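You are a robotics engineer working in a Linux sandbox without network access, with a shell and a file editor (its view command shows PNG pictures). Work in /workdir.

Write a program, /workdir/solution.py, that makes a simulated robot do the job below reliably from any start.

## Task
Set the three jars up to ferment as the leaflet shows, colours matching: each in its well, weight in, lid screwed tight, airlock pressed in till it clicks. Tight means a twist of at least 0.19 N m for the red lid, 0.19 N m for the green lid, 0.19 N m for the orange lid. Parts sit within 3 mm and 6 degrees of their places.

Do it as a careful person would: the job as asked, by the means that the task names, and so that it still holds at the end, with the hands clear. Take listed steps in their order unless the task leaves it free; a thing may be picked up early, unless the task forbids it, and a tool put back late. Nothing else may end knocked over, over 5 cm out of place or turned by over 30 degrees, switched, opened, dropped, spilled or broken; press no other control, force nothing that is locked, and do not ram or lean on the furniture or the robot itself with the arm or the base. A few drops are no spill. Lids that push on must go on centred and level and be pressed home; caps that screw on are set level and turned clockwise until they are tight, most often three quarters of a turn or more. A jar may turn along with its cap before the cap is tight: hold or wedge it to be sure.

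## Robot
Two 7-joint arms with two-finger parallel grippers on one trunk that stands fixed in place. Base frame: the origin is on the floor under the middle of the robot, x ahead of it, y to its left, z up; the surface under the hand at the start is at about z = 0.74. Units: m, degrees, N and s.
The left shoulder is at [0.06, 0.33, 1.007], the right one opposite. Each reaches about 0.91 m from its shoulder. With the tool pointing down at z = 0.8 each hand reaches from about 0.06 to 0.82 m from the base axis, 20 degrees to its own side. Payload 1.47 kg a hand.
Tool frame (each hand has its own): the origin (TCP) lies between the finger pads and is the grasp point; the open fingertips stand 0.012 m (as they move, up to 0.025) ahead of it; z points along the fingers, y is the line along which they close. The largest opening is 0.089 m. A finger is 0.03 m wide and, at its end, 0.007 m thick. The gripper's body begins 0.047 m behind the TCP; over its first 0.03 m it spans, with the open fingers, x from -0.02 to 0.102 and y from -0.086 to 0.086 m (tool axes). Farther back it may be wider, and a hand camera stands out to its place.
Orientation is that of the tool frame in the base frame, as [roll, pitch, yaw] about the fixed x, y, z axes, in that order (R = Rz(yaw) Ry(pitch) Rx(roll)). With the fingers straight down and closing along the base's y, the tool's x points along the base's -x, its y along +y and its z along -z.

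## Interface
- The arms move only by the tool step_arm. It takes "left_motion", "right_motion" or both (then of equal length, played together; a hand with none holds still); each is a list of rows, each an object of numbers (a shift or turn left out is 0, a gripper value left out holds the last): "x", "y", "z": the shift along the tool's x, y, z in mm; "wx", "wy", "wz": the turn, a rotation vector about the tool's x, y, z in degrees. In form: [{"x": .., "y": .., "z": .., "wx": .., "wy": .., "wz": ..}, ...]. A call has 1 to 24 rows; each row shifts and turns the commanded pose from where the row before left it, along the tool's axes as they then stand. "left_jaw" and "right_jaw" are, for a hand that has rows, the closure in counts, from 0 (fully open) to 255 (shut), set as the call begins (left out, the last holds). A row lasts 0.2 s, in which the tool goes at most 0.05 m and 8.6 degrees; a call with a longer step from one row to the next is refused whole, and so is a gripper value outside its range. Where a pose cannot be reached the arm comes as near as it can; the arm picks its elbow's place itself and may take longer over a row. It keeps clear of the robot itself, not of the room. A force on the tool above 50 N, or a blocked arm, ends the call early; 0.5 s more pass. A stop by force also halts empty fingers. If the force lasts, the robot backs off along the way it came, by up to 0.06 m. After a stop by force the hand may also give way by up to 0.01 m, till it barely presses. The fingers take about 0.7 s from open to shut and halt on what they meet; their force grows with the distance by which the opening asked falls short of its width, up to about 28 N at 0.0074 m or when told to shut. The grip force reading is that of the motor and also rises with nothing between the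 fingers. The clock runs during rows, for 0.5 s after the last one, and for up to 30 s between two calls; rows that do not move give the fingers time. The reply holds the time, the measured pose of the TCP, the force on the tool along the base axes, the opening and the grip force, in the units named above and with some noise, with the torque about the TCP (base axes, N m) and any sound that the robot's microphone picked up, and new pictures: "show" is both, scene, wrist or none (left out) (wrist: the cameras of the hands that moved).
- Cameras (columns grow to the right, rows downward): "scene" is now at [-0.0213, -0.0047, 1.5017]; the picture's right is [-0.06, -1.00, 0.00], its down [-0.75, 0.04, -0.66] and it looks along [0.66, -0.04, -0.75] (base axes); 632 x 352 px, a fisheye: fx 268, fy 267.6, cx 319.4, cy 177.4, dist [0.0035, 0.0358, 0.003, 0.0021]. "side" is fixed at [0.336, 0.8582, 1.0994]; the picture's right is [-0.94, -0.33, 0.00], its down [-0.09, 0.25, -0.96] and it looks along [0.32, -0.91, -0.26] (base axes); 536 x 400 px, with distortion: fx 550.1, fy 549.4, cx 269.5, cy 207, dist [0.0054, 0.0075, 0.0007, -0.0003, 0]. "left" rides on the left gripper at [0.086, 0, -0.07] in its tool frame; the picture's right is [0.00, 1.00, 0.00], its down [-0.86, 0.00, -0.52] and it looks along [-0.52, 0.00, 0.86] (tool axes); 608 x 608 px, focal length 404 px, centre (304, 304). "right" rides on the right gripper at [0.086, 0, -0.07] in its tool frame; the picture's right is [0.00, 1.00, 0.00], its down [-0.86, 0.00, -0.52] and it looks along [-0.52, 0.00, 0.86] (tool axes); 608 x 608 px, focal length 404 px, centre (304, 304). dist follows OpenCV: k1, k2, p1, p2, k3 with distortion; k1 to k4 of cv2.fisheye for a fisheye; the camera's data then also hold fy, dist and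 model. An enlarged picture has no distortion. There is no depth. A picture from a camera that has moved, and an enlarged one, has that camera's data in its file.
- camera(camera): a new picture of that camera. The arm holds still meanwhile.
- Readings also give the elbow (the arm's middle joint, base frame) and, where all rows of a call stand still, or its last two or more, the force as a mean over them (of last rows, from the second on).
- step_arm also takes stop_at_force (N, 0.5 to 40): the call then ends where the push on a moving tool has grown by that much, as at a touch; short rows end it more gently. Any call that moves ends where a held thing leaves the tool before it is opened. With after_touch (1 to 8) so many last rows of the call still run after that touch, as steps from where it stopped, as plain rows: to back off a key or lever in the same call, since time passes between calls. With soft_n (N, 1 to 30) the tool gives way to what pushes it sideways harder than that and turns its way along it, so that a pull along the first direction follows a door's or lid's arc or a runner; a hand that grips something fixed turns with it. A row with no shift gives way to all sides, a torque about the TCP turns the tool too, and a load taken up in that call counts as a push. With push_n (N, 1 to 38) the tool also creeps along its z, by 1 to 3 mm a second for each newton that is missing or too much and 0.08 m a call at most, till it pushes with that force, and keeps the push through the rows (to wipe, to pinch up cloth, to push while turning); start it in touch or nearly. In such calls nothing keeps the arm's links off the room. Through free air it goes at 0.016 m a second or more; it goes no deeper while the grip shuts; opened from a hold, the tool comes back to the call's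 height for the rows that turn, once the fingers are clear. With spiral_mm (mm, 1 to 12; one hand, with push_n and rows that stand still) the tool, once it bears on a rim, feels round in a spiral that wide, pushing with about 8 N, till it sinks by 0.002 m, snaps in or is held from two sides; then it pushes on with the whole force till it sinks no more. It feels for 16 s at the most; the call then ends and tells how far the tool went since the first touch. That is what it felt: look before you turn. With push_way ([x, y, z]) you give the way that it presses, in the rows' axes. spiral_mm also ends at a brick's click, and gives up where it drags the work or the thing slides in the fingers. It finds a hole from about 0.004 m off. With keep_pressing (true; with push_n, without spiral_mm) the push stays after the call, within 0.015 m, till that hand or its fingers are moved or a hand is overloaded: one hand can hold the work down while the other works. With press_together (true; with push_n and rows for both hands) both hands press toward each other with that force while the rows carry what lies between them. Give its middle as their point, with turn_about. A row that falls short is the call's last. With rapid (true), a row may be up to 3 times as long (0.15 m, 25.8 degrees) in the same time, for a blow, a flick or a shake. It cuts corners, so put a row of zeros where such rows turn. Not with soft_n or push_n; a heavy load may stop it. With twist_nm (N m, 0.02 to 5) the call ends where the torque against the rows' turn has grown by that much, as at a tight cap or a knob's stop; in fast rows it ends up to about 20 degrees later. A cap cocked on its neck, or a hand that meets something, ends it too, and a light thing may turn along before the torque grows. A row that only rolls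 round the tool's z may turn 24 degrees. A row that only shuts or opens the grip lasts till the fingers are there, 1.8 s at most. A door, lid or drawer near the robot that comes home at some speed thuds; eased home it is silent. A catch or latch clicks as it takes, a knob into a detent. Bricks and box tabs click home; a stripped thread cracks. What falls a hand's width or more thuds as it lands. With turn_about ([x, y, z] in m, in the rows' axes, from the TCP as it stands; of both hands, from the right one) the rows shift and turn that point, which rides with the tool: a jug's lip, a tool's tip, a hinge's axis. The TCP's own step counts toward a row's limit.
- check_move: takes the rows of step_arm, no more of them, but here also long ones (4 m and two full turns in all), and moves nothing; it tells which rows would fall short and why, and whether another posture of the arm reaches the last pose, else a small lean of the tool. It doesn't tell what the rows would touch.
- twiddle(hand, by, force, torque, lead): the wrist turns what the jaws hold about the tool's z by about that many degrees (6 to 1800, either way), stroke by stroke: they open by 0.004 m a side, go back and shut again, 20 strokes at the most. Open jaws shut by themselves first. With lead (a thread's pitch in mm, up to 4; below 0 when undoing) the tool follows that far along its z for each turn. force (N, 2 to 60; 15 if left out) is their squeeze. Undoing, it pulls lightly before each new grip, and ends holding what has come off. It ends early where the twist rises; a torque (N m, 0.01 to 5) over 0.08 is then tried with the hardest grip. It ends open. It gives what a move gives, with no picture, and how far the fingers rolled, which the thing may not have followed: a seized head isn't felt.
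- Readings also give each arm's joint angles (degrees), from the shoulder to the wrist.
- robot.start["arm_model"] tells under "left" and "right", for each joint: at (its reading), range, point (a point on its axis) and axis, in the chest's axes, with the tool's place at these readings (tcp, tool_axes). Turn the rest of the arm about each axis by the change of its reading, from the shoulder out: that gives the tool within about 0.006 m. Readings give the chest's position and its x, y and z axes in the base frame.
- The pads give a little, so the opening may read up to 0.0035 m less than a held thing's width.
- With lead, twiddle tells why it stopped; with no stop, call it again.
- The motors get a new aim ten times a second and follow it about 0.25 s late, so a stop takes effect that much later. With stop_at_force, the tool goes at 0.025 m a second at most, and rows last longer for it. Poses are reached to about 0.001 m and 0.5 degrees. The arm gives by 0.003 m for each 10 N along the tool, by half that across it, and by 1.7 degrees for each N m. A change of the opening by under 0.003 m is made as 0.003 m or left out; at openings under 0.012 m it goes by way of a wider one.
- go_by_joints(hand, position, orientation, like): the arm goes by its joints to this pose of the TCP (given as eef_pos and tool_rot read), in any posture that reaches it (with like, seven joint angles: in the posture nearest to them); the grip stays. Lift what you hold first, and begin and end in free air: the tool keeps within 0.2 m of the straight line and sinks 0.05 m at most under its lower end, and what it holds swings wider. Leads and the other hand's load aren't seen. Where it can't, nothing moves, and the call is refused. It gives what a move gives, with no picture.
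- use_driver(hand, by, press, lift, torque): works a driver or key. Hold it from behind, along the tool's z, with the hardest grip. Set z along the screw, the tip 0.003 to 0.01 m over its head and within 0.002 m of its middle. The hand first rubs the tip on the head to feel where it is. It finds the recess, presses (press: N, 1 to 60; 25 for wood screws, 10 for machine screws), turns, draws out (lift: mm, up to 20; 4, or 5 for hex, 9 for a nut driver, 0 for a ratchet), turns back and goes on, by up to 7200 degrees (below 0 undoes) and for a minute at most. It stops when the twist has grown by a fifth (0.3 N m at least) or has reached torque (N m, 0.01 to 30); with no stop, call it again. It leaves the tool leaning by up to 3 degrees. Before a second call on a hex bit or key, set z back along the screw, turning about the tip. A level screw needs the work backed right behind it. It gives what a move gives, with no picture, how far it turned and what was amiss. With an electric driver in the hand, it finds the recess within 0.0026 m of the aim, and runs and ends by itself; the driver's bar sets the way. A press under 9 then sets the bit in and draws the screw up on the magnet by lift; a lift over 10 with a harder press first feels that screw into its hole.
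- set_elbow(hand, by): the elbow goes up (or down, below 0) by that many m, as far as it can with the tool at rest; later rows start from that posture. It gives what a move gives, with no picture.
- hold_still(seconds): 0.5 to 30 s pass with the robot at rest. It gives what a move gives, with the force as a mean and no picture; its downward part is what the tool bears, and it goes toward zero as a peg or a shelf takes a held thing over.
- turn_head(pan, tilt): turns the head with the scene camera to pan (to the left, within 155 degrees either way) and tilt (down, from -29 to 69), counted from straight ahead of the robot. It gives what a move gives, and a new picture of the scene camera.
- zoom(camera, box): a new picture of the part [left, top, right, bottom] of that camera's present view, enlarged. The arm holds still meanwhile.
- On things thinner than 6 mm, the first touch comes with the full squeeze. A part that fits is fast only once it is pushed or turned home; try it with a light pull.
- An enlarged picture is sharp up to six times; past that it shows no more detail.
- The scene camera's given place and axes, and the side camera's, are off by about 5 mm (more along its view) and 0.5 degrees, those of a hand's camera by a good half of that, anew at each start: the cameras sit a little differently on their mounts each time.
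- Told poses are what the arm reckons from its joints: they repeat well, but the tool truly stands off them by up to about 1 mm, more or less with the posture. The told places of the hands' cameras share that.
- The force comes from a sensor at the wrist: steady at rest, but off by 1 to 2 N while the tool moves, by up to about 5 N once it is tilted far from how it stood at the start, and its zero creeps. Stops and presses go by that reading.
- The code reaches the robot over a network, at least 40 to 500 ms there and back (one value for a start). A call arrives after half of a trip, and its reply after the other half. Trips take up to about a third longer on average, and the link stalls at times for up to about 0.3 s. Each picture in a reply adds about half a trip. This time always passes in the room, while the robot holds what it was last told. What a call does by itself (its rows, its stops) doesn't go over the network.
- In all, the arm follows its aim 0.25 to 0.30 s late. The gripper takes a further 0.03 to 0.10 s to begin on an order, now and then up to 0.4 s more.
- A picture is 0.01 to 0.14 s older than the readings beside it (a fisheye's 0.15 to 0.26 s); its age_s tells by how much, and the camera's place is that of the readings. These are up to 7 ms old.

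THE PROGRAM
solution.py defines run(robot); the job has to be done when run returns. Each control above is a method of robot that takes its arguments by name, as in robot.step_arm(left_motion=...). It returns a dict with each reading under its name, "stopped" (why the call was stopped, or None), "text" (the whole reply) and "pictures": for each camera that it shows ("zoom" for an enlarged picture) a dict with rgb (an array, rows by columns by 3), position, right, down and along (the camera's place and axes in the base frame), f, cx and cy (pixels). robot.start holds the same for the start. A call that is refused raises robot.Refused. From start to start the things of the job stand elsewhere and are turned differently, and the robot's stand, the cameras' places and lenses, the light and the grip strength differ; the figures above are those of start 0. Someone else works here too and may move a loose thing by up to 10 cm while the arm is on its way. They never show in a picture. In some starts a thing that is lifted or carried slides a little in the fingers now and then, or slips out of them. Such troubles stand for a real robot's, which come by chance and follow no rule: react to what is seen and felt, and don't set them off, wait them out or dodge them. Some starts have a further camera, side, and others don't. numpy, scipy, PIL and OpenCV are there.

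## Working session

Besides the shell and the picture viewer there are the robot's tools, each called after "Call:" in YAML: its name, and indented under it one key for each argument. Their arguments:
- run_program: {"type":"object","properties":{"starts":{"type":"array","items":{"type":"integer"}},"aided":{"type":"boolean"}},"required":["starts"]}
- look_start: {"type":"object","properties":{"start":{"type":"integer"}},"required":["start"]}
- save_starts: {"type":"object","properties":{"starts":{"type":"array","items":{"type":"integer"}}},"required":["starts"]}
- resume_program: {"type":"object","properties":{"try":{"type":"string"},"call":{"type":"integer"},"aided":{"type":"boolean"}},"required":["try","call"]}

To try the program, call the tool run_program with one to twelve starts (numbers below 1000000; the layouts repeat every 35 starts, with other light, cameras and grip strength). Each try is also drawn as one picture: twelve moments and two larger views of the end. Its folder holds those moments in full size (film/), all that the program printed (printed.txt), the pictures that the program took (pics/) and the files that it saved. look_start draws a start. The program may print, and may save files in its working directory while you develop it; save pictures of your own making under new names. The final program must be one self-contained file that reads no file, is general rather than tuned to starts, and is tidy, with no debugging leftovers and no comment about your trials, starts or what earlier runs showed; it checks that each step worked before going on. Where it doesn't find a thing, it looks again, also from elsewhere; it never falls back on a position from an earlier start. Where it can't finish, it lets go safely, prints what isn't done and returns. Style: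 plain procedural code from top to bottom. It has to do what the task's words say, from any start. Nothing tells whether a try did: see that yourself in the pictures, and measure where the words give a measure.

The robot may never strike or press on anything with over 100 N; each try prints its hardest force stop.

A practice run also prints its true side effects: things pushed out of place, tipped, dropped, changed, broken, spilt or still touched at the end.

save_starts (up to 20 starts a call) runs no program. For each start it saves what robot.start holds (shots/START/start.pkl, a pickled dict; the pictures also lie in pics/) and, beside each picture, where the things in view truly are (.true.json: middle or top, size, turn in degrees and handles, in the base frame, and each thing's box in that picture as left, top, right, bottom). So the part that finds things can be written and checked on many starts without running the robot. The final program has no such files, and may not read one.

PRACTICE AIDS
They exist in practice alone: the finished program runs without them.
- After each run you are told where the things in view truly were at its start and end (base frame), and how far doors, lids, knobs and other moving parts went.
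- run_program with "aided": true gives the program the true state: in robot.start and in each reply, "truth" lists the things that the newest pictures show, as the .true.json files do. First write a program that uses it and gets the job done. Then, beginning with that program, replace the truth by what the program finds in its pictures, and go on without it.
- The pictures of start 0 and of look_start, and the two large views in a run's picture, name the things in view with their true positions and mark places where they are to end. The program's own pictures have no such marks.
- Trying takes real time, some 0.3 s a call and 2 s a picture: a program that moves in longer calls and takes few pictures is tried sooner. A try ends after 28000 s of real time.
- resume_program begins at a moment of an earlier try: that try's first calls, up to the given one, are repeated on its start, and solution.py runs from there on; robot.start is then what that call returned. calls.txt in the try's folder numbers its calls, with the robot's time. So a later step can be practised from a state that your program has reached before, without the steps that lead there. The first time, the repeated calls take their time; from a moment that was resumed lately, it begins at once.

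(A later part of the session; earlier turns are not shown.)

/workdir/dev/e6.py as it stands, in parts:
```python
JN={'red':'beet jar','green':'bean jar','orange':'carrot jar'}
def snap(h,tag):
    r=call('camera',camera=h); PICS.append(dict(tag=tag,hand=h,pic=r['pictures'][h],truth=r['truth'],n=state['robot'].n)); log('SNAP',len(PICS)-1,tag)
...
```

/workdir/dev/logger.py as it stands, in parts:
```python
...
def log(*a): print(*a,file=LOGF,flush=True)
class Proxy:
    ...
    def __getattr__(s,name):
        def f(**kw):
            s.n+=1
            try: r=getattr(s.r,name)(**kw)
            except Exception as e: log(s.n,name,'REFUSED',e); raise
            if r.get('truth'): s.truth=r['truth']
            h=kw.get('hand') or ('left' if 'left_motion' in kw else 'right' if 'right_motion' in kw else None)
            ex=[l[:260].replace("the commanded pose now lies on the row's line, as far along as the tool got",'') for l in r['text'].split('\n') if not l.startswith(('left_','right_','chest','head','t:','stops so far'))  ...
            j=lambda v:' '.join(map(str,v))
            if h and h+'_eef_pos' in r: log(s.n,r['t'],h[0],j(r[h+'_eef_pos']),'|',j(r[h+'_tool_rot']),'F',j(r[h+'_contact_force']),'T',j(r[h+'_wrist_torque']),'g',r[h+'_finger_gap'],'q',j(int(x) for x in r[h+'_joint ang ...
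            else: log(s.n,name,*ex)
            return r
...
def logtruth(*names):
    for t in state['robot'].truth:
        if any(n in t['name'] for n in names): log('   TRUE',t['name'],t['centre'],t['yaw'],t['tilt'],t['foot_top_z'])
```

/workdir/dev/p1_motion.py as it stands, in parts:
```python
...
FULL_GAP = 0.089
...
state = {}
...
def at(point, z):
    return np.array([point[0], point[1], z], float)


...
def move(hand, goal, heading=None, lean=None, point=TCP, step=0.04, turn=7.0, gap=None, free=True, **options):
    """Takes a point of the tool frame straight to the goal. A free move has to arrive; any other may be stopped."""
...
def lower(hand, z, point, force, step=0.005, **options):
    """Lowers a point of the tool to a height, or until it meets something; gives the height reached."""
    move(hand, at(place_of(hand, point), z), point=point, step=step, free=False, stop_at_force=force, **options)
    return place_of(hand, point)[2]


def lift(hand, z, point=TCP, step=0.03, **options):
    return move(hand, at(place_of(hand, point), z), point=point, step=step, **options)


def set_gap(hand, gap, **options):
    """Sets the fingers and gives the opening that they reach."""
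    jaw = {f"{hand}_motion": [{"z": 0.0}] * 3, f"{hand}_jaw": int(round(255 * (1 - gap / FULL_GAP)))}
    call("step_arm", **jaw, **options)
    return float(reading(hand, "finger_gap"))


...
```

```bash
cd /workdir; cat dev/e6.py; cat dev/pic.py; cat dev/mont.py; ls runs; ls runs/009_start0 runs/009_start0/pics | head -60
```

```text
JN={'red':'beet jar','green':'bean jar','orange':'carrot jar'}
def snap(h,tag):
    r=call('camera',camera=h); PICS.append(dict(tag=tag,hand=h,pic=r['pictures'][h],truth=r['truth'],n=state['robot'].n)); log('SNAP',len(PICS)-1,tag)
def head(tag,box):
    r=call('zoom',camera='scene',box=box); PICS.append(dict(tag=tag,hand='scene',pic=r['pictures']['zoom'],truth=r['truth'],n=state['robot'].n)); log('SNAP',len(PICS)-1,tag)
def C(name,near=None): return np.array(true(name,near)['centre'])
def well(c):
    b=true('jar board'); return np.array(b['centre'])+way(b['yaw'])*WELL_PITCH*(COLOURS.index(c)-1)
def work():
    for h in ('right','left'): swing_to(h,parking(h),bearing(h,parking(h)),0.0)
    call('turn_head',pan=0,tilt=48)
    head('head',[180,40,460,320]); head('headL',[170,90,350,270]); head('headR',[290,90,470,270])
    ALL=state['robot'].truth
    for h in ('right','left'):
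        c=at(well('green'),0.97)+[-0.075,0.03*SIDE[h],0]; a=bearing(h,c)
        move(h,c+[0.0,0.12*SIDE[h],0],a,15); snap(h,'spin')
        for sp in (-120,0,120):
            move(h,c,a+sp,0,turn=8.4); snap(h,'spin')
        move(h,c,a,0,turn=8.4)
        if h=='right': park(h)
    h='left'
    for c in ('orange','green','red'):
        j=C(JN[c]); w=well(c); t=max(15,least_lean(h,at(j,0.90)),least_lean(h,at(w,0.94)))
        travel(h,at(j,0.895),bearing(h,j),t,0.92,gap=FULL_GAP); snap(h,'jar '+c)
        j=C(JN[c]); move(h,at(j,0.895)); lower(h,0.83,TCP,6,step=0.01); snap(h,'jar low '+c)
        set_gap(h,0); travel(h,at(w,0.865),bearing(h,w),t,0.95,step=0.03); snap(h,'jar held '+c)
        lower(h,0.83,TCP,4); set_gap(h,FULL_GAP); lift(h,0.91); snap(h,'jar set '+c); logtruth('jar')
    ws=sorted([np.array(t['centre']) for t in ALL if 'weight' in t['name']],key=lambda p:-p[1])
    tip=fingertip(KNOB_WIDTH)
    for c,w in zip(('red','orange','green'),ws):
        h='left' if c=='red' else 'right'
        if c=='orange': park('left')
        j=C(JN[c]); t=least_lean(h,at(j,0.905),limit=0.638)
        if not in_reach(h,at(w,0.80),bearing(h,w),t,0.64): log('skip weight'); continue
        travel(h,at(w,0.80),bearing(h,w),t,0.87,tip,gap=0.04); snap(h,'weight')
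        w=C('glass weight',w); move(h,at(w,0.775),point=tip); lower(h,0.7565,tip,5); snap(h,'weight low')
        set_gap(h,0); a=bearing(h,j)
        travel(h,at(j,0.885)-0.04*way(a),a,t,0.885,tip); snap(h,'weight held '+c)
        move(h,at(j,0.878),point=tip); snap(h,'weight over '+c)
        lower(h,0.832,tip,3); set_gap(h,0.019); lift(h,0.88,tip,step=0.015); snap(h,'weight set '+c); logtruth('weight',JN[c])
    park('left'); h='right'; tip=fingertip(0.06)
    for c in ('orange','green','red'):
        s=C(c+' lid'); j=C(JN[c]); t=least_lean(h,at(j,0.90),45,limit=0.638); pt=tip-attitude(0,t).T@UP*(0.003+0.015*math.sin(math.radians(t)))
        travel(h,at(s,0.79),bearing(h,s),t,0.88,pt,gap=FULL_GAP); snap(h,'lid '+c)
        s=C(c+' lid'); move(h,at(s,0.77),point=pt); lower(h,0.74,pt,6); snap(h,'lid low '+c); set_gap(h,0)
        a=bearing(h,j)
        travel(h,at(j,0.885)-0.04*way(a),a,t,0.885,pt); snap(h,'lid held '+c)
        j=C(JN[c]); move(h,at(j,0.863),a+45,point=pt); snap(h,'lid over '+c)
        lower(h,0.845,pt,3,step=0.002); snap(h,'lid on '+c); logtruth('weight',JN[c],c+' lid')
        down=(attitude(0,t).T@-UP).tolist()
        for k in range(9):
            for i in range(3):
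                r=move(h,place_of(h,pt),state[h]['heading']-30,point=pt,turn=5,free=False,push_n=6 if k<1 else 15,push_way=down,twist_nm=0.2)
                state[h]['position'][2]=reading(h,'eef_pos')[2]
                if r['stopped']: break
            snap(h,'lid turn '+c); logtruth(JN[c],c+' lid')
            if r['stopped']: break
            set_gap(h,0.074); state[h]['position'][2]=reading(h,'eef_pos')[2]; move(h,place_of(h,pt),a+45,point=pt,turn=8.4); set_gap(h,0)
        for push in (15,15,15,20,20,25,25,30):
            move(h,place_of(h,pt),state[h]['heading']-3,point=pt,turn=1,free=False,push_n=push,push_way=down); state[h]['position'][2]=reading(h,'eef_pos')[2]
        set_gap(h,FULL_GAP); lift(h,0.92); snap(h,'lid set '+c); logtruth('weight',JN[c],c+' lid')
    head('labels',[270,125,370,205])
    for c in ('red','green','orange'):
        s=C(c+' airlock'); j=C(JN[c]); t=max(20,least_lean(h,at(j,0.96)))
        travel(h,at(s,0.89),bearing(h,s),t,0.97,gap=0.055); snap(h,'airlock '+c)
        s=C(c+' airlock'); move(h,at(s,0.87)); lower(h,0.825,TCP,5,step=0.01); snap(h,'airlock low '+c); set_gap(h,0)
        lift(h,0.86,step=0.008); a=bearing(h,j)
        travel(h,at(j,0.955)-0.03*way(a),a,t,0.955); snap(h,'airlock held '+c)
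        j=C(c+' lid'); move(h,at(j,0.945)); snap(h,'airlock over '+c)
        for f in (3,8,8,8,8):
            lower(h,0.90,TCP,f,step=0.002)
            if 'click' in state['reading']['text']: break
        snap(h,'airlock in '+c); set_gap(h,0.055); lift(h,0.98); snap(h,'airlock set '+c); logtruth('weight',JN[c],c+' ')
    park(h); head('end',[270,115,370,205]); logtruth('')
def run(robot):
    state['robot']=Proxy(robot); state['reading']=robot.start
    try: work()
    finally: pickle.dump(PICS,open('pics.pkl','wb'))
import json,glob,cv2,numpy as np
from scipy.optimize import least_squares
def rundir(n): return glob.glob(f'/workdir/runs/{n:03d}_*')[0]
def loadpic(n,k):
    f=glob.glob(rundir(n)+f'/pics/{k:03d}_*.json')[0] if isinstance(k,int) else rundir(n)+f'/pics/{k}.json'
    return loadf(f)
def loadf(f):
    d={a:(np.array(b) if isinstance(b,list) else b) for a,b in json.load(open(f)).items()}
    d['rgb']=cv2.imread(f[:-5]+'.png')[...,::-1].copy(); return d
def proj(pic,P):
    d=np.asarray(P,float)-pic['position']; z=d@pic['along']
    return np.stack([pic['cx']+pic['f']*(d@pic['right'])/z,pic['cy']+pic['f']*(d@pic['down'])/z],-1)
def back(pic,u,v,z):
    d=pic['along']+(u-pic['cx'])/pic['f']*pic['right']+(v-pic['cy'])/pic['f']*pic['down']
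    return pic['position']+d*(z-pic['position'][2])/d[2]
def circ(c,r,z,n=180):
    a=np.linspace(0,2*np.pi,n); return np.stack([c[0]+r*np.cos(a),c[1]+r*np.sin(a),np.full(n,z)],1)
def draw(pic,curves,k=2,gain=1.0):
    im=cv2.resize(cv2.convertScaleAbs(pic['rgb'][...,::-1],alpha=gain),None,fx=k,fy=k,interpolation=cv2.INTER_CUBIC)
    for c in curves:
        for u,v in proj(pic,c): cv2.circle(im,(int(u*k),int(v*k)),1,(0,255,255),-1)
    return im
import sys,cv2,numpy as np,glob
def mont(files,cols=3,size=608,out='/workdir/dev/m.png'):
    ims=[]
    for f in files:
        im=cv2.imread(f); k=size/max(im.shape[:2]); im=cv2.resize(im,None,fx=k,fy=k,interpolation=cv2.INTER_AREA if k<1 else cv2.INTER_CUBIC)
        c=np.zeros((size,size,3),np.uint8); c[:im.shape[0],:im.shape[1]]=im[:size,:size]
        cv2.putText(c,f.split('/')[-1][:-4],(4,14),0,0.45,(0,255,255),1); ims.append(c)
    while len(ims)%cols: ims.append(np.zeros((size,size,3),np.uint8))
    cv2.imwrite(out,np.vstack([np.hstack(ims[i:i+cols]) for i in range(0,len(ims),cols)]))
if __name__=='__main__':
    d=glob.glob(f'/workdir/runs/{int(sys.argv[1]):03d}_*')[0]; cols=int(sys.argv[2]); size=int(sys.argv[3])
    fs=sorted(glob.glob(d+'/pics/*.png'))
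    if len(sys.argv)>4:
        sel=[]
        for a in sys.argv[4:]:
            if '-' in a: lo,hi=map(int,a.split('-'))
            else: lo=hi=int(a)
            sel+=[f for f in fs if lo<=int(f.split('/')[-1].split('_')[0])<=hi]
        fs=sel
    mont(fs,cols,size)
002_start0
003_start0
004_start0
005_start0
006_start0
007_start0
008_start0
008_start11
008_start3
009_start0
009_start3
009_start6
009_start9
runs/009_start0:
calls.txt
film
film.png
log.txt
pics
pics.pkl
printed.txt
solution.py

runs/009_start0/pics:
000_left.json
000_left.png
000_right.json
000_right.png
000_scene.json
000_scene.png
000_side.json
000_side.png
004_scene.json
004_scene.png
005_zoom.json
005_zoom.png
006_zoom.json
006_zoom.png
007_zoom.json
007_zoom.png
010_right.json
010_right.png
013_right.json
013_right.png
015_right.json
015_right.png
018_right.json
018_right.png
023_left.json
023_left.png
026_left.json
026_left.png
029_left.json
029_left.png
031_left.json
031_left.png
036_left.json
036_left.png
040_left.json
040_left.png
046_left.json
046_left.png
051_left.json
051_left.png
056_left.json
056_left.png
060_left.json
060_left.png
066_left.json
066_left.png
071_left.json
071_left.png
076_left.json
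```

```bash
cd /workdir; grep -n "SNAP" runs/009_start0/log.txt | tail -12; tail -32 runs/009_start0/log.txt | cut -c1-330; cat runs/009_start0/printed.txt | tail -5
```

```text
139:SNAP 28 weight
143:SNAP 29 weight low
148:SNAP 30 weight held green
151:SNAP 31 weight over green
156:SNAP 32 weight set green
164:SNAP 33 lid orange
168:SNAP 34 lid low orange
173:SNAP 35 lid held orange
176:SNAP 36 lid over orange
179:SNAP 37 lid on orange
189:SNAP 38 lid turn orange
199:SNAP 39 lid turn orange
116 camera taken
SNAP 35 lid held orange
117 210.6 r 0.7081 -0.1631 0.8856 | -179.8 -0.1 59.5 F 0.3 0.3 0.3 T -0.03 0.02 0.0 g 0.0596 q -2 48 28 63 -21 72 -35
118 camera taken
SNAP 36 lid over orange
119 213.8 r 0.7082 -0.1634 0.8721 | 180.0 -0.1 59.3 F 0.6 0.1 0.3 T 0.04 0.03 0.02 g 0.0596 q -2 48 28 65 -21 70 -34 stopped in row 9 (right hand): the force on the tool changed by as much as was asked; 
120 camera taken
SNAP 37 lid on orange
   TRUE glass weight [0.704, 0.048, 0.829] -123.0 0 [0.818, 0.84]
   TRUE glass weight [0.607, 0.23, 0.751] -97.0 0 [0.74, 0.762]
   TRUE carrot jar [0.708, -0.164, 0.802] -139.0 0 [0.748, 0.856]
   TRUE glass weight [0.708, -0.057, 0.829] -87.0 0 [0.818, 0.84]
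   TRUE orange lid [0.708, -0.164, 0.859] -41.0 0 [0.849, 0.869]
121 216.3 r 0.7084 -0.1633 0.8718 | 179.9 -0.2 29.3 F -1.9 -0.9 5.5 T -0.01 0.14 0.05 g 0.0596 q 1 47 22 65 -17 69 -6
122 218.3 r 0.7087 -0.1633 0.8715 | 179.6 -0.3 -0.6 F -1.9 -0.1 7.1 T -0.12 0.17 0.05 g 0.0596 q 4 46 16 65 -13 68 21
123 220.4 r 0.7089 -0.1638 0.8713 | 179.7 -0.4 -30.7 F 0.5 -0.9 5.2 T -0.21 0.21 0.02 g 0.0596 q 8 46 10 65 -8 68 49
124 camera taken
SNAP 38 lid turn orange
   TRUE carrot jar [0.709, -0.164, 0.802] -141.0 0 [0.748, 0.856]
   TRUE orange lid [0.708, -0.164, 0.858] -131.0 0 [0.848, 0.868]
125 222.9 r 0.7087 -0.1638 0.8714 | 179.7 -0.4 -30.7 F 0.2 0.0 -0.2 T 0.0 0.02 0.0 g 0.0737 q 7 46 10 66 -8 68 49
126 226.0 r 0.7081 -0.1638 0.8661 | -180.0 0.2 59.6 F -0.1 0.3 0.2 T -0.04 -0.02 0.0 g 0.0737 q 0 48 25 65 -20 69 -35
127 227.6 r 0.7084 -0.1631 0.8669 | 179.8 0.3 59.5 F 0.8 -1.3 0.4 T -0.03 0.05 0.01 g 0.0592 q 0 48 25 65 -20 69 -35
128 229.7 r 0.7091 -0.1635 0.8661 | 179.8 -0.5 29.6 F -5.2 -3.1 14.8 T -0.07 0.26 0.05 g 0.0592 q 2 47 19 66 -15 67 -7
129 231.7 r 0.7096 -0.1626 0.866 | 179.8 -0.4 -0.7 F -5.0 -2.6 15.2 T -0.21 0.18 0.02 g 0.0592 q 6 47 14 66 -11 67 20
130 233.8 r 0.7096 -0.1621 0.8655 | -180.0 -0.6 -30.3 F -4.6 -1.6 14.5 T -0.35 0.16 0.05 g 0.0592 q 9 46 8 66 -7 67 48
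131 camera taken
SNAP 39 lid turn orange
   TRUE carrot jar [0.71, -0.162, 0.802] -144.0 0 [0.748, 0.856]
   TRUE orange lid [0.71, -0.162, 0.857] 139.0 0 [0.847, 0.867]
132 236.3 r 0.7095 -0.1621 0.8658 | -180.0 -0.7 -30.3 F 0.1 0.0 0.1 T 0.02 0.0 0.01 g 0.0737 q 9 46 8 66 -7 66 48
133 239.4 r 0.7079 -0.1627 0.8533 | 179.8 -0.1 59.7 F 0.2 0.4 -0.1 T -0.05 0.02 0.0 g 0.0737 q 0 48 23 67 -18 67 -36
    set_gap(h,0.074); state[h]['position'][2]=reading(h,'eef_pos')[2]; move(h,place_of(h,pt),a+45,point=pt,turn=8.4); set_gap(h,0)
                                                                       ~~~~^^^^^^^^^^^^^^^^^^^^^^^^^^^^^^^^^^^^^^^^^
  File "solution.py", line 153, in move
    raise Trouble(f"the {hand} arm did not get through: {reply['stopped'] or 'out of reach'}")
<run_path>.Trouble: the right arm did not get through: out of reach
```

```bash
cd /workdir; tail -42 runs/009_start3/log.txt | cut -c1-300
```

```text
SNAP 25 weight held red
83 137.8 l 0.686 0.0551 0.9037 | -180.0 0.0 -23.7 F -0.2 -0.3 0.1 T 0.04 -0.03 -0.01 g 0.0137 q 11 51 25 54 -20 77 8
84 camera taken
SNAP 26 weight over red
85 140.9 l 0.6862 0.055 0.8593 | -180.0 0.0 -23.6 F 0.5 0.1 0.8 T -0.02 0.02 0.01 g 0.0137 q 9 53 27 59 -22 72 9 stopped in row 10 (left hand): the force on the tool changed by as much as was asked; 
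86 142.4 l 0.6862 0.0551 0.8591 | -180.0 0.0 -23.6 F 0.2 0.0 -0.3 T 0.02 0.02 0.0 g 0.0176 q 9 53 27 59 -22 72 9
87 143.9 l 0.6857 0.0556 0.9045 | -180.0 0.0 -23.6 F 0.4 -0.2 -0.2 T 0.03 0.06 0.0 g 0.0193 q 10 51 27 54 -21 78 8
88 camera taken
SNAP 27 weight set red
   TRUE beet jar [0.686, 0.055, 0.802] -122.0 0 [0.748, 0.856]
   TRUE glass weight [0.497, 0.166, 0.751] -97.0 0 [0.74, 0.762]
   TRUE glass weight [0.685, 0.057, 0.829] -121.0 0 [0.818, 0.84]
   TRUE glass weight [0.496, 0.029, 0.751] -118.0 0 [0.74, 0.762]
89 145.3 l 0.6854 0.0548 0.944 | -180.0 0.0 -23.6 F 0.2 -0.2 0.3 T 0.04 0.05 0.0 g 0.0193 q 12 52 26 46 -20 84 7
90 148.8 l 0.42 0.6006 0.9998 | 179.9 -0.2 36.8 F -0.2 -0.2 0.0 T 0.04 -0.01 0.01 g 0.0193 q -37 -4 0 117 0 67 0
91 153.6 r 0.4977 0.1666 0.8947 | 179.9 0.2 48.7 F 0.4 0.1 0.6 T 0.0 0.02 0.0 g 0.04 q 29 47 33 65 -24 73 11
92 155.5 r 0.4963 0.1659 0.824 | 180.0 0.1 48.8 F 0.4 -0.1 -0.1 T 0.02 0.06 0.0 g 0.04 q 28 50 31 72 -26 64 13
93 camera taken
SNAP 28 weight
94 156.7 r 0.4965 0.1652 0.7993 | 180.0 0.2 48.8 F 0.1 0.0 -0.3 T 0.01 0.02 0.0 g 0.04 q 28 52 30 72 -27 61 13
95 158.2 r 0.497 0.166 0.7809 | 180.0 0.1 48.8 F 0.3 0.1 -0.4 T -0.01 0.04 0.0 g 0.04 q 29 54 29 72 -27 59 13
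96 camera taken
SNAP 29 weight low
97 160.0 r 0.4966 0.1657 0.7809 | 180.0 0.1 48.3 F 0.2 -0.3 -0.4 T 0.04 0.03 0.0 g 0.0137 q 29 54 29 73 -27 59 14
98 161.7 r 0.4964 0.1659 0.909 | -179.9 0.2 48.3 F 0.0 -0.5 -1.1 T 0.08 0.0 -0.01 g 0.0137 q 28 46 33 65 -24 75 12
99 164.4 r 0.6455 -0.1657 0.9094 | -179.9 -0.3 15.9 F 0.3 0.0 -0.8 T 0.03 0.04 0.0 g 0.0137 q -4 31 25 86 -14 64 8
100 camera taken
SNAP 30 weight held orange
101 165.7 r 0.6847 -0.1556 0.9028 | -180.0 -0.3 15.8 F 0.6 -0.1 -0.6 T 0.03 0.08 0.01 g 0.0137 q 0 41 24 72 -16 69 8
102 camera taken
SNAP 31 weight over orange
103 168.5 r 0.685 -0.1556 0.8589 | -179.8 -0.3 15.3 F 0.8 0.4 1.5 T 0.05 0.07 -0.01 g 0.0137 q 0 43 23 75 -17 64 9
104 170.0 r 0.6843 -0.1552 0.8569 | 179.7 0.0 15.3 F -1.0 0.7 1.2 T 0.07 0.13 0.0 g 0.0176 q 0 43 22 75 -17 64 9
105 171.5 r 0.6841 -0.1549 0.9037 | 179.7 -0.1 15.3 F 0.1 -0.1 -4.3 T 0.01 0.01 -0.01 g 0.0176 q 0 40 23 72 -16 70 8
106 camera taken
SNAP 32 weight set orange
   TRUE glass weight [0.686, -0.156, 0.874] -129.0 1 [0.863, 0.885]
   TRUE glass weight [0.685, 0.057, 0.829] -121.0 0 [0.818, 0.84]
   TRUE carrot jar [0.685, -0.154, 0.847] -122.0 1 [0.792, 0.902]
   TRUE glass weight [0.496, 0.029, 0.751] -118.0 0 [0.74, 0.762]
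107 173.7 r 0.4963 0.0277 0.8934 | 179.8 0.0 39.3 F 0.9 -0.7 -4.5 T 0.03 0.09 -0.01 g 0.0232 q 9 26 35 100 -17 59 11
108 174.8 r 0.4955 0.0299 0.8727 | 180.0 0.0 39.4 F 0.2 0.3 -2.0 T 0.03 0.05 -0.01 g 0.0229 q 9 27 34 101 -18 56 12 stopped in row 2 (right hand): the force on the tool passed its limit at 50 N (the readings are from after the stop); the commanded pose is now the measured one
```

```bash
cd /workdir; sed -n 119,135p runs/009_start0/calls.txt | cut -c1-420; for s in 6 9; do tail -22 runs/009_start$s/log.txt | cut -c1-220; done
```

```text
119 213.8 s step_arm
120 214.1 s camera
121 216.3 s step_arm
122 218.3 s step_arm
123 220.4 s step_arm
124 220.7 s camera
125 222.9 s step_arm
126 226.0 s step_arm
127 227.6 s step_arm
128 229.7 s step_arm
129 231.7 s step_arm
130 233.8 s step_arm
131 234.1 s camera
132 236.3 s step_arm
133 239.4 s step_arm
   TRUE carrot jar [0.733, -0.152, 0.802] -120.0 0 [0.748, 0.856]
   TRUE glass weight [0.721, -0.048, 0.829] -141.0 0 [0.818, 0.84]
   TRUE orange lid [0.733, -0.152, 0.859] -86.0 0 [0.849, 0.869]
137 203.9 r 0.7332 -0.1508 0.8725 | 179.9 0.0 30.1 F -1.6 -0.7 5.2 T 0.28 0.16 0.04 g 0.0601 q 6 56 18 49 -16 76 -9
138 205.7 r 0.7333 -0.151 0.8721 | 180.0 -0.1 -0.1 F -2.1 -1.0 5.4 T 0.04 0.11 0.04 g 0.0601 q 8 55 13 50 -11 75 19
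139 207.6 r 0.7334 -0.151 0.8717 | -179.9 -0.1 -29.9 F -2.3 -0.3 6.0 T 0.04 0.13 0.04 g 0.0601 q 10 54 8 50 -7 74 47
140 camera taken
SNAP 43 lid turn orange
   TRUE carrot jar [0.734, -0.151, 0.802] -121.0 0 [0.748, 0.856]
   TRUE orange lid [0.734, -0.151, 0.858] -176.0 0 [0.848, 0.868]
141 209.8 r 0.7334 -0.151 0.8717 | -179.9 -0.1 -29.9 F -0.1 -0.6 0.6 T 0.09 -0.01 0.0 g 0.0739 q 10 54 8 50 -7 74 47
142 212.6 r 0.7334 -0.1513 0.8677 | 179.7 0.0 60.0 F 0.2 -0.8 0.4 T 0.1 0.03 0.0 g 0.0739 q 4 56 21 51 -18 75 -37
143 214.0 r 0.7331 -0.1511 0.8678 | 179.7 0.0 60.0 F -0.6 -0.7 2.5 T 0.1 0.04 0.0 g 0.0601 q 4 56 21 51 -18 75 -37
144 215.9 r 0.7335 -0.151 0.8675 | 179.8 -0.4 30.1 F -4.6 -0.7 13.8 T 0.05 0.3 0.03 g 0.0601 q 6 55 16 51 -14 74 -9
145 217.7 r 0.7337 -0.1506 0.8671 | 180.0 -0.5 0.1 F -4.4 -1.4 15.4 T 0.01 0.14 0.04 g 0.0601 q 9 55 11 51 -10 73 18
146 219.5 r 0.7339 -0.1505 0.8667 | -179.9 -0.5 -30.1 F -4.2 -0.6 13.9 T -0.01 0.06 0.03 g 0.0601 q 12 54 6 51 -5 73 47
147 camera taken
SNAP 44 lid turn orange
   TRUE carrot jar [0.734, -0.151, 0.802] -122.0 0 [0.748, 0.856]
   TRUE orange lid [0.734, -0.151, 0.857] 94.0 0 [0.847, 0.867]
148 221.5 r 0.7338 -0.1505 0.8669 | -179.9 -0.6 -30.1 F -0.1 -0.5 1.0 T 0.06 -0.01 0.0 g 0.0739 q 12 54 6 51 -5 73 47
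149 224.4 r 0.7334 -0.1515 0.8557 | 179.9 0.1 60.0 F 0.8 -0.8 0.9 T 0.1 0.11 0.0 g 0.0739 q 5 56 19 51 -17 73 -38
   TRUE carrot jar [0.724, -0.156, 0.802] -123.0 0 [0.748, 0.856]
   TRUE glass weight [0.724, -0.05, 0.829] -102.0 0 [0.818, 0.84]
   TRUE orange lid [0.724, -0.156, 0.859] -40.0 0 [0.849, 0.869]
121 205.5 r 0.724 -0.1559 0.8725 | 180.0 -0.1 29.7 F -0.9 1.0 5.6 T -0.06 -0.12 0.04 g 0.0596 q 4 52 20 56 -16 73 -8
122 207.4 r 0.7241 -0.1559 0.8722 | -180.0 0.0 -0.2 F 0.2 1.6 5.3 T -0.13 -0.1 0.02 g 0.0596 q 7 51 14 56 -12 72 20
123 209.4 r 0.7244 -0.1559 0.872 | 179.9 0.0 -30.1 F 0.0 0.9 6.2 T -0.14 -0.09 0.03 g 0.0596 q 9 51 9 56 -7 72 48
124 camera taken
SNAP 38 lid turn orange
   TRUE carrot jar [0.724, -0.156, 0.802] -125.0 0 [0.748, 0.856]
   TRUE orange lid [0.724, -0.156, 0.858] -130.0 0 [0.848, 0.868]
125 212.1 r 0.7244 -0.1559 0.872 | -180.0 0.0 -30.1 F -0.7 0.2 -0.1 T -0.03 -0.1 0.0 g 0.0736 q 9 51 9 56 -7 72 48
126 215.0 r 0.7236 -0.1565 0.8672 | -180.0 -0.2 59.7 F -0.2 0.2 0.1 T -0.03 -0.02 -0.01 g 0.0736 q 2 52 23 57 -19 72 -37
127 216.8 r 0.7236 -0.1567 0.8664 | -179.9 -0.1 59.6 F 0.4 0.5 -0.2 T -0.07 -0.02 0.0 g 0.0596 q 2 53 23 57 -19 72 -37
128 218.8 r 0.7239 -0.1562 0.8661 | -179.9 -0.4 29.6 F -6.9 -2.4 15.1 T -0.04 0.16 0.03 g 0.0596 q 5 52 17 58 -14 71 -8
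129 220.7 r 0.7243 -0.1558 0.8657 | -179.9 -0.3 -0.4 F -5.9 -0.8 14.3 T -0.15 0.06 0.05 g 0.0596 q 8 51 12 57 -10 71 19
130 222.7 r 0.7244 -0.1554 0.8653 | 180.0 -0.5 -30.0 F -5.4 -0.6 14.0 T -0.23 0.09 0.04 g 0.0596 q 11 51 6 57 -5 70 47
131 camera taken
SNAP 39 lid turn orange
   TRUE carrot jar [0.725, -0.156, 0.802] -125.0 0 [0.748, 0.856]
   TRUE orange lid [0.725, -0.156, 0.857] 141.0 0 [0.847, 0.867]
132 224.9 r 0.725 -0.1553 0.8655 | 179.9 -0.6 -30.0 F -0.2 0.6 -0.5 T -0.09 -0.02 0.0 g 0.0736 q 11 51 6 57 -5 70 47
133 227.9 r 0.7233 -0.1562 0.8536 | -180.0 0.2 59.7 F -0.6 0.1 0.0 T 0.0 -0.08 -0.01 g 0.0736 q 3 53 20 58 -17 71 -37
```

```bash
cd /workdir; python3 - <<'E'
s=open('dev/e6.py').read()
s=s.replace("lower(h,0.7565,tip,5)","lower(h,0.757,tip,5)").replace("lower(h,0.832,tip,3); set_gap(h,0.019)","lower(h,0.8362,tip,3); set_gap(h,0.019)")
a=s.index("        down=(attitude"); b=s.index("        set_gap(h,FULL_GAP); lift(h,0.92)")
new='''        push={'orange':10,'green':15,'red':25}[c]; z=0.849; tight=False
        for k in range(9):
            p=6 if k<1 else push
            move(h,at(j,z-p*0.0003),point=pt,step=0.002,free=False)
            for i in range(3):
                z-=0.00033
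                r=move(h,at(j,z-p*0.0003),state[h]['heading']-30,point=pt,turn=5,free=False,twist_nm=0.1)
                if r['stopped']: tight=True; break
            snap(h,'lid turn '+c); logtruth(JN[c],c+' lid')
            move(h,at(j,z),point=pt,free=False)
            set_gap(h,0.074); move(h,at(j,z),a+45,point=pt,turn=8.4); set_gap(h,0)
            if tight: break
        move(h,at(j,z-push*0.0003),point=pt,step=0.002,free=False)
        for i in range(12):
            move(h,at(j,z-push*0.0003),state[h]['heading']-6,point=pt,turn=2,free=False)
            if i%2: snap(h,'lid tight '+c); logtruth(JN[c],c+' lid')
        move(h,at(j,z),point=pt,free=False)
'''
s=s[:a]+new+s[b:]
s=s.replace("PICS.append(dict(tag=tag,hand=h,pic=r['pictures'][h],truth=r['truth'],n=state['robot'].n)); log('SNAP',len(PICS)-1,tag)","\n    if 'lid t' not in tag: PICS.append(dict(tag=tag,hand=h,pic=r['pictures'][h],truth=r['truth'],n=state['robot'].n)); log('SNAP',len(PICS)-1,tag)")
open('dev/e7.py','w').write(s)
l=open('dev/logger.py').read()
l=l.replace("            else: log(s.n,name,*ex)","            elif name!='camera': log(s.n,name,*ex)")
open('dev/logger.py','w').write(l)
E
cat dev/p1_motion.py dev/logger.py dev/e7.py > solution.py; python3 -m py_compile solution.py && echo ok
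```

```text
ok
```

Call:
run_program:
  starts: [0,6,13]
  aided: true

```text
start 0: the program crashed; ended at 133 s after 65 calls; force stops 0; side effects: none; picture: runs/010_start0/film.png
truly, at the start (base frame, m): jar board middle [0.707, -0.058, 0.754], turned -89.0 degrees; beet jar middle [0.832, 0.262, 0.794], turned -63.0 degrees; glass weight middle [0.442, 0.254, 0.751], turned -113.0 degrees; bean jar middle [0.73, 0.337, 0.794], turned -79.0 degrees; glass weight middle [0.607, 0.23, 0.751], turned -97.0 degrees; carrot jar middle [0.687, 0.216, 0.794], turned -112.0 degrees; glass weight middle [0.607, 0.058, 0.751], turned -79.0 degrees; red lid middle [0.565, -0.458, 0.75], turned -86.0 degrees; red airlock middle [0.758, -0.377, 0.793], turned -107.0 degrees; green lid middle [0.577, -0.336, 0.75], turned -72.0 degrees; green airlock middle [0.737, -0.443, 0.793], turned -107.0 degrees; orange lid middle [0.564, -0.219, 0.75], turned -87.0 degrees; orange airlock middle [0.779, -0.31, 0.793], turned -107.0 degrees; airlock stand middle [0.758, -0.377, 0.754], turned -107.0 degrees
truly, at the end (base frame, m): jar board middle [0.707, -0.058, 0.754], turned -89.0 degrees; beet jar middle [0.777, 0.354, 0.772], turned 33.0 degrees; glass weight middle [0.442, 0.254, 0.751], turned -113.0 degrees; bean jar middle [0.706, -0.058, 0.802], turned -108.0 degrees; glass weight middle [0.607, 0.23, 0.751], turned -97.0 degrees; carrot jar middle [0.709, -0.162, 0.802], turned -139.0 degrees; glass weight middle [0.607, 0.058, 0.751], turned -79.0 degrees; red lid middle [0.565, -0.458, 0.75], turned -86.0 degrees; red airlock middle [0.758, -0.377, 0.793], turned -107.0 degrees; green lid middle [0.577, -0.336, 0.75], turned -72.0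 degrees; green airlock middle [0.737, -0.443, 0.793], turned -107.0 degrees; orange lid middle [0.564, -0.219, 0.75], turned -87.0 degrees; orange airlock middle [0.779, -0.31, 0.793], turned -107.0 degrees
Traceback (most recent call last):
  File "solution.py", line 315, in run
    try: work()
         ~~~~^^
  File "solution.py", line 258, in work
    set_gap(h,0); travel(h,at(w,0.865),bearing(h,w),t,0.95,step=0.03); snap(h,'jar held '+c)
                  ~~~~~~^^^^^^^^^^^^^^^^^^^^^^^^^^^^^^^^^^^^^^^^^^^^^
  File "solution.py", line 190, in travel
    lift(hand, height, point)
    ~~~~^^^^^^^^^^^^^^^^^^^^^
  File "solution.py", line 166, in lift
    return move(hand, at(place_of(hand, point), z), point=point, step=step, **options)
  File "solution.py", line 153, in move
    raise Trouble(f"the {hand} arm did not get through: {reply['stopped'] or 'out of reach'}")
<run_path>.Trouble: the left arm did not get through: stopped in row 4 (left hand): the held thing left the tool; the commanded pose is now the measured one

start 6: the program crashed; ended at 399 s after 285 calls; force stops 0; side effects: none; picture: runs/010_start6/film.png
truly, at the start (base frame, m): jar board middle [0.723, -0.047, 0.754], turned -84.0 degrees; beet jar middle [0.816, 0.284, 0.794], turned -49.0 degrees; glass weight middle [0.589, 0.301, 0.751], turned -93.0 degrees; bean jar middle [0.721, 0.389, 0.794], turned -86.0 degrees; glass weight middle [0.492, 0.143, 0.751], turned -96.0 degrees; carrot jar middle [0.662, 0.231, 0.794], turned -96.0 degrees; glass weight middle [0.552, 0.073, 0.751], turned -125.0 degrees; red lid middle [0.445, -0.32, 0.75], turned -122.0 degrees; red airlock middle [0.707, -0.345, 0.793], turned -86.0 degrees; green lid middle [0.601,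 -0.372, 0.75], turned -77.0 degrees; green airlock middle [0.712, -0.415, 0.793], turned -86.0 degrees; orange lid middle [0.505, -0.135, 0.75], turned -122.0 degrees; orange airlock middle [0.701, -0.276, 0.793], turned -86.0 degrees
truly, at the end (base frame, m): jar board middle [0.724, -0.047, 0.754], turned -84.0 degrees; beet jar middle [0.712, 0.056, 0.802], turned -73.0 degrees; glass weight middle [0.712, 0.056, 0.829], turned -116.0 degrees; bean jar middle [0.723, -0.046, 0.802], turned -177.0 degrees; glass weight middle [0.735, -0.152, 0.829], turned 174.0 degrees; carrot jar middle [0.736, -0.151, 0.802], turned -179.0 degrees; glass weight middle [0.721, -0.045, 0.829], turned 163.0 degrees; red lid middle [0.445, -0.32, 0.75], turned -122.0 degrees; red airlock middle [0.707, -0.345, 0.793], turned -86.0 degrees; green lid middle [0.723, -0.046, 0.854], turned -150.0 degrees; green airlock middle [0.712, -0.415, 0.793], turned -86.0 degrees; orange lid middle [0.736, -0.151, 0.854], turned 124.0 degrees; orange airlock middle [0.701, -0.276, 0.793], turned -86.0 degrees; airlock stand middle [0.707, -0.345, 0.754], turned -86.0 degrees; leaflet middle [1.003, -0.258, 0.873], turned -92.0 degrees
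Traceback (most recent call last):
  File "solution.py", line 315, in run
    try: work()
         ~~~~^^
  File "solution.py", line 299, in work
    set_gap(h,FULL_GAP); lift(h,0.92); snap(h,'lid set '+c); logtruth('weight',JN[c],c+' lid')
                         ~~~~^^^^^^^^
  File "solution.py", line 166, in lift
    return move(hand, at(place_of(hand, point), z), point=point, step=step, **options)
  File "solution.py", line 153, in move
    raise Trouble(f"the {hand} arm did not get through: {reply['stopped'] or 'out of reach'}")
<run_path>.Trouble: the right arm did not get through: out of reach

start 13: the program crashed; ended at 360 s after 231 calls; force stops 0; side effects: none; picture: runs/010_start13/film.png
truly, at the start (base frame, m): jar board middle [0.698, -0.043, 0.754], turned -87.0 degrees; beet jar middle [0.85, 0.201, 0.794], turned -87.0 degrees; glass weight middle [0.591, 0.315, 0.751], turned -92.0 degrees; bean jar middle [0.666, 0.41, 0.794], turned -122.0 degrees; glass weight middle [0.663, 0.224, 0.751], turned -117.0 degrees; carrot jar middle [0.751, 0.198, 0.794], turned -84.0 degrees; glass weight middle [0.525, 0.172, 0.751], turned -100.0 degrees; red lid middle [0.564, -0.423, 0.75], turned -98.0 degrees; red airlock middle [0.716, -0.398, 0.793], turned -104.0 degrees; green lid middle [0.489, -0.292, 0.75], turned -68.0 degrees; green airlock middle [0.7, -0.466, 0.793], turned -104.0 degrees; orange lid middle [0.575, -0.195, 0.75], turned -114.0 degrees; orange airlock middle [0.733, -0.33, 0.793], turned -104.0 degrees; airlock stand middle [0.716, -0.398, 0.754], turned -104.0 degrees
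truly, at the end (base frame, m): jar board middle [0.699, -0.043, 0.754], turned -87.0 degrees; beet jar middle [0.693, 0.062, 0.802], turned -100.0 degrees; glass weight middle [0.693, 0.061, 0.829], turned -112.0 degrees; bean jar middle [0.7, -0.044, 0.802], turned 149.0 degrees; glass weight middle [0.663, 0.224, 0.751], turned -117.0 degrees; carrot jar middle [0.705, -0.148, 0.802], turned -117.0 degrees; glass weight middle [0.699, -0.047, 0.829], turned -175.0 degrees; red lid middle [0.564, -0.423, 0.75], turned -98.0 degrees; red airlock middle [0.716, -0.398, 0.793], turned -104.0 degrees; green lid middle [0.7, -0.044, 0.854], turned -149.0 degrees; green airlock middle [0.7, -0.466, 0.793], turned -104.0 degrees; orange lid middle [0.705, -0.148, 0.858], turned -154.0 degrees; orange airlock middle [0.733, -0.33, 0.793], turned -104.0 degrees; leaflet middle [0.954, -0.205, 0.873], turned -87.0 degrees; airlock stand middle [0.716, -0.398, 0.754], turned -104.0 degrees
Traceback (most recent call last):
  File "solution.py", line 315, in run
    try: work()
         ~~~~^^
  File "solution.py", line 299, in work
    set_gap(h,FULL_GAP); lift(h,0.92); snap(h,'lid set '+c); logtruth('weight',JN[c],c+' lid')
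                         ~~~~^^^^^^^^
  File "solution.py", line 166, in lift
    return move(hand, at(place_of(hand, point), z), point=point, step=step, **options)
  File "solution.py", line 153, in move
    raise Trouble(f"the {hand} arm did not get through: {reply['stopped'] or 'out of reach'}")
<run_path>.Trouble: the right arm did not get through: out of reach
```

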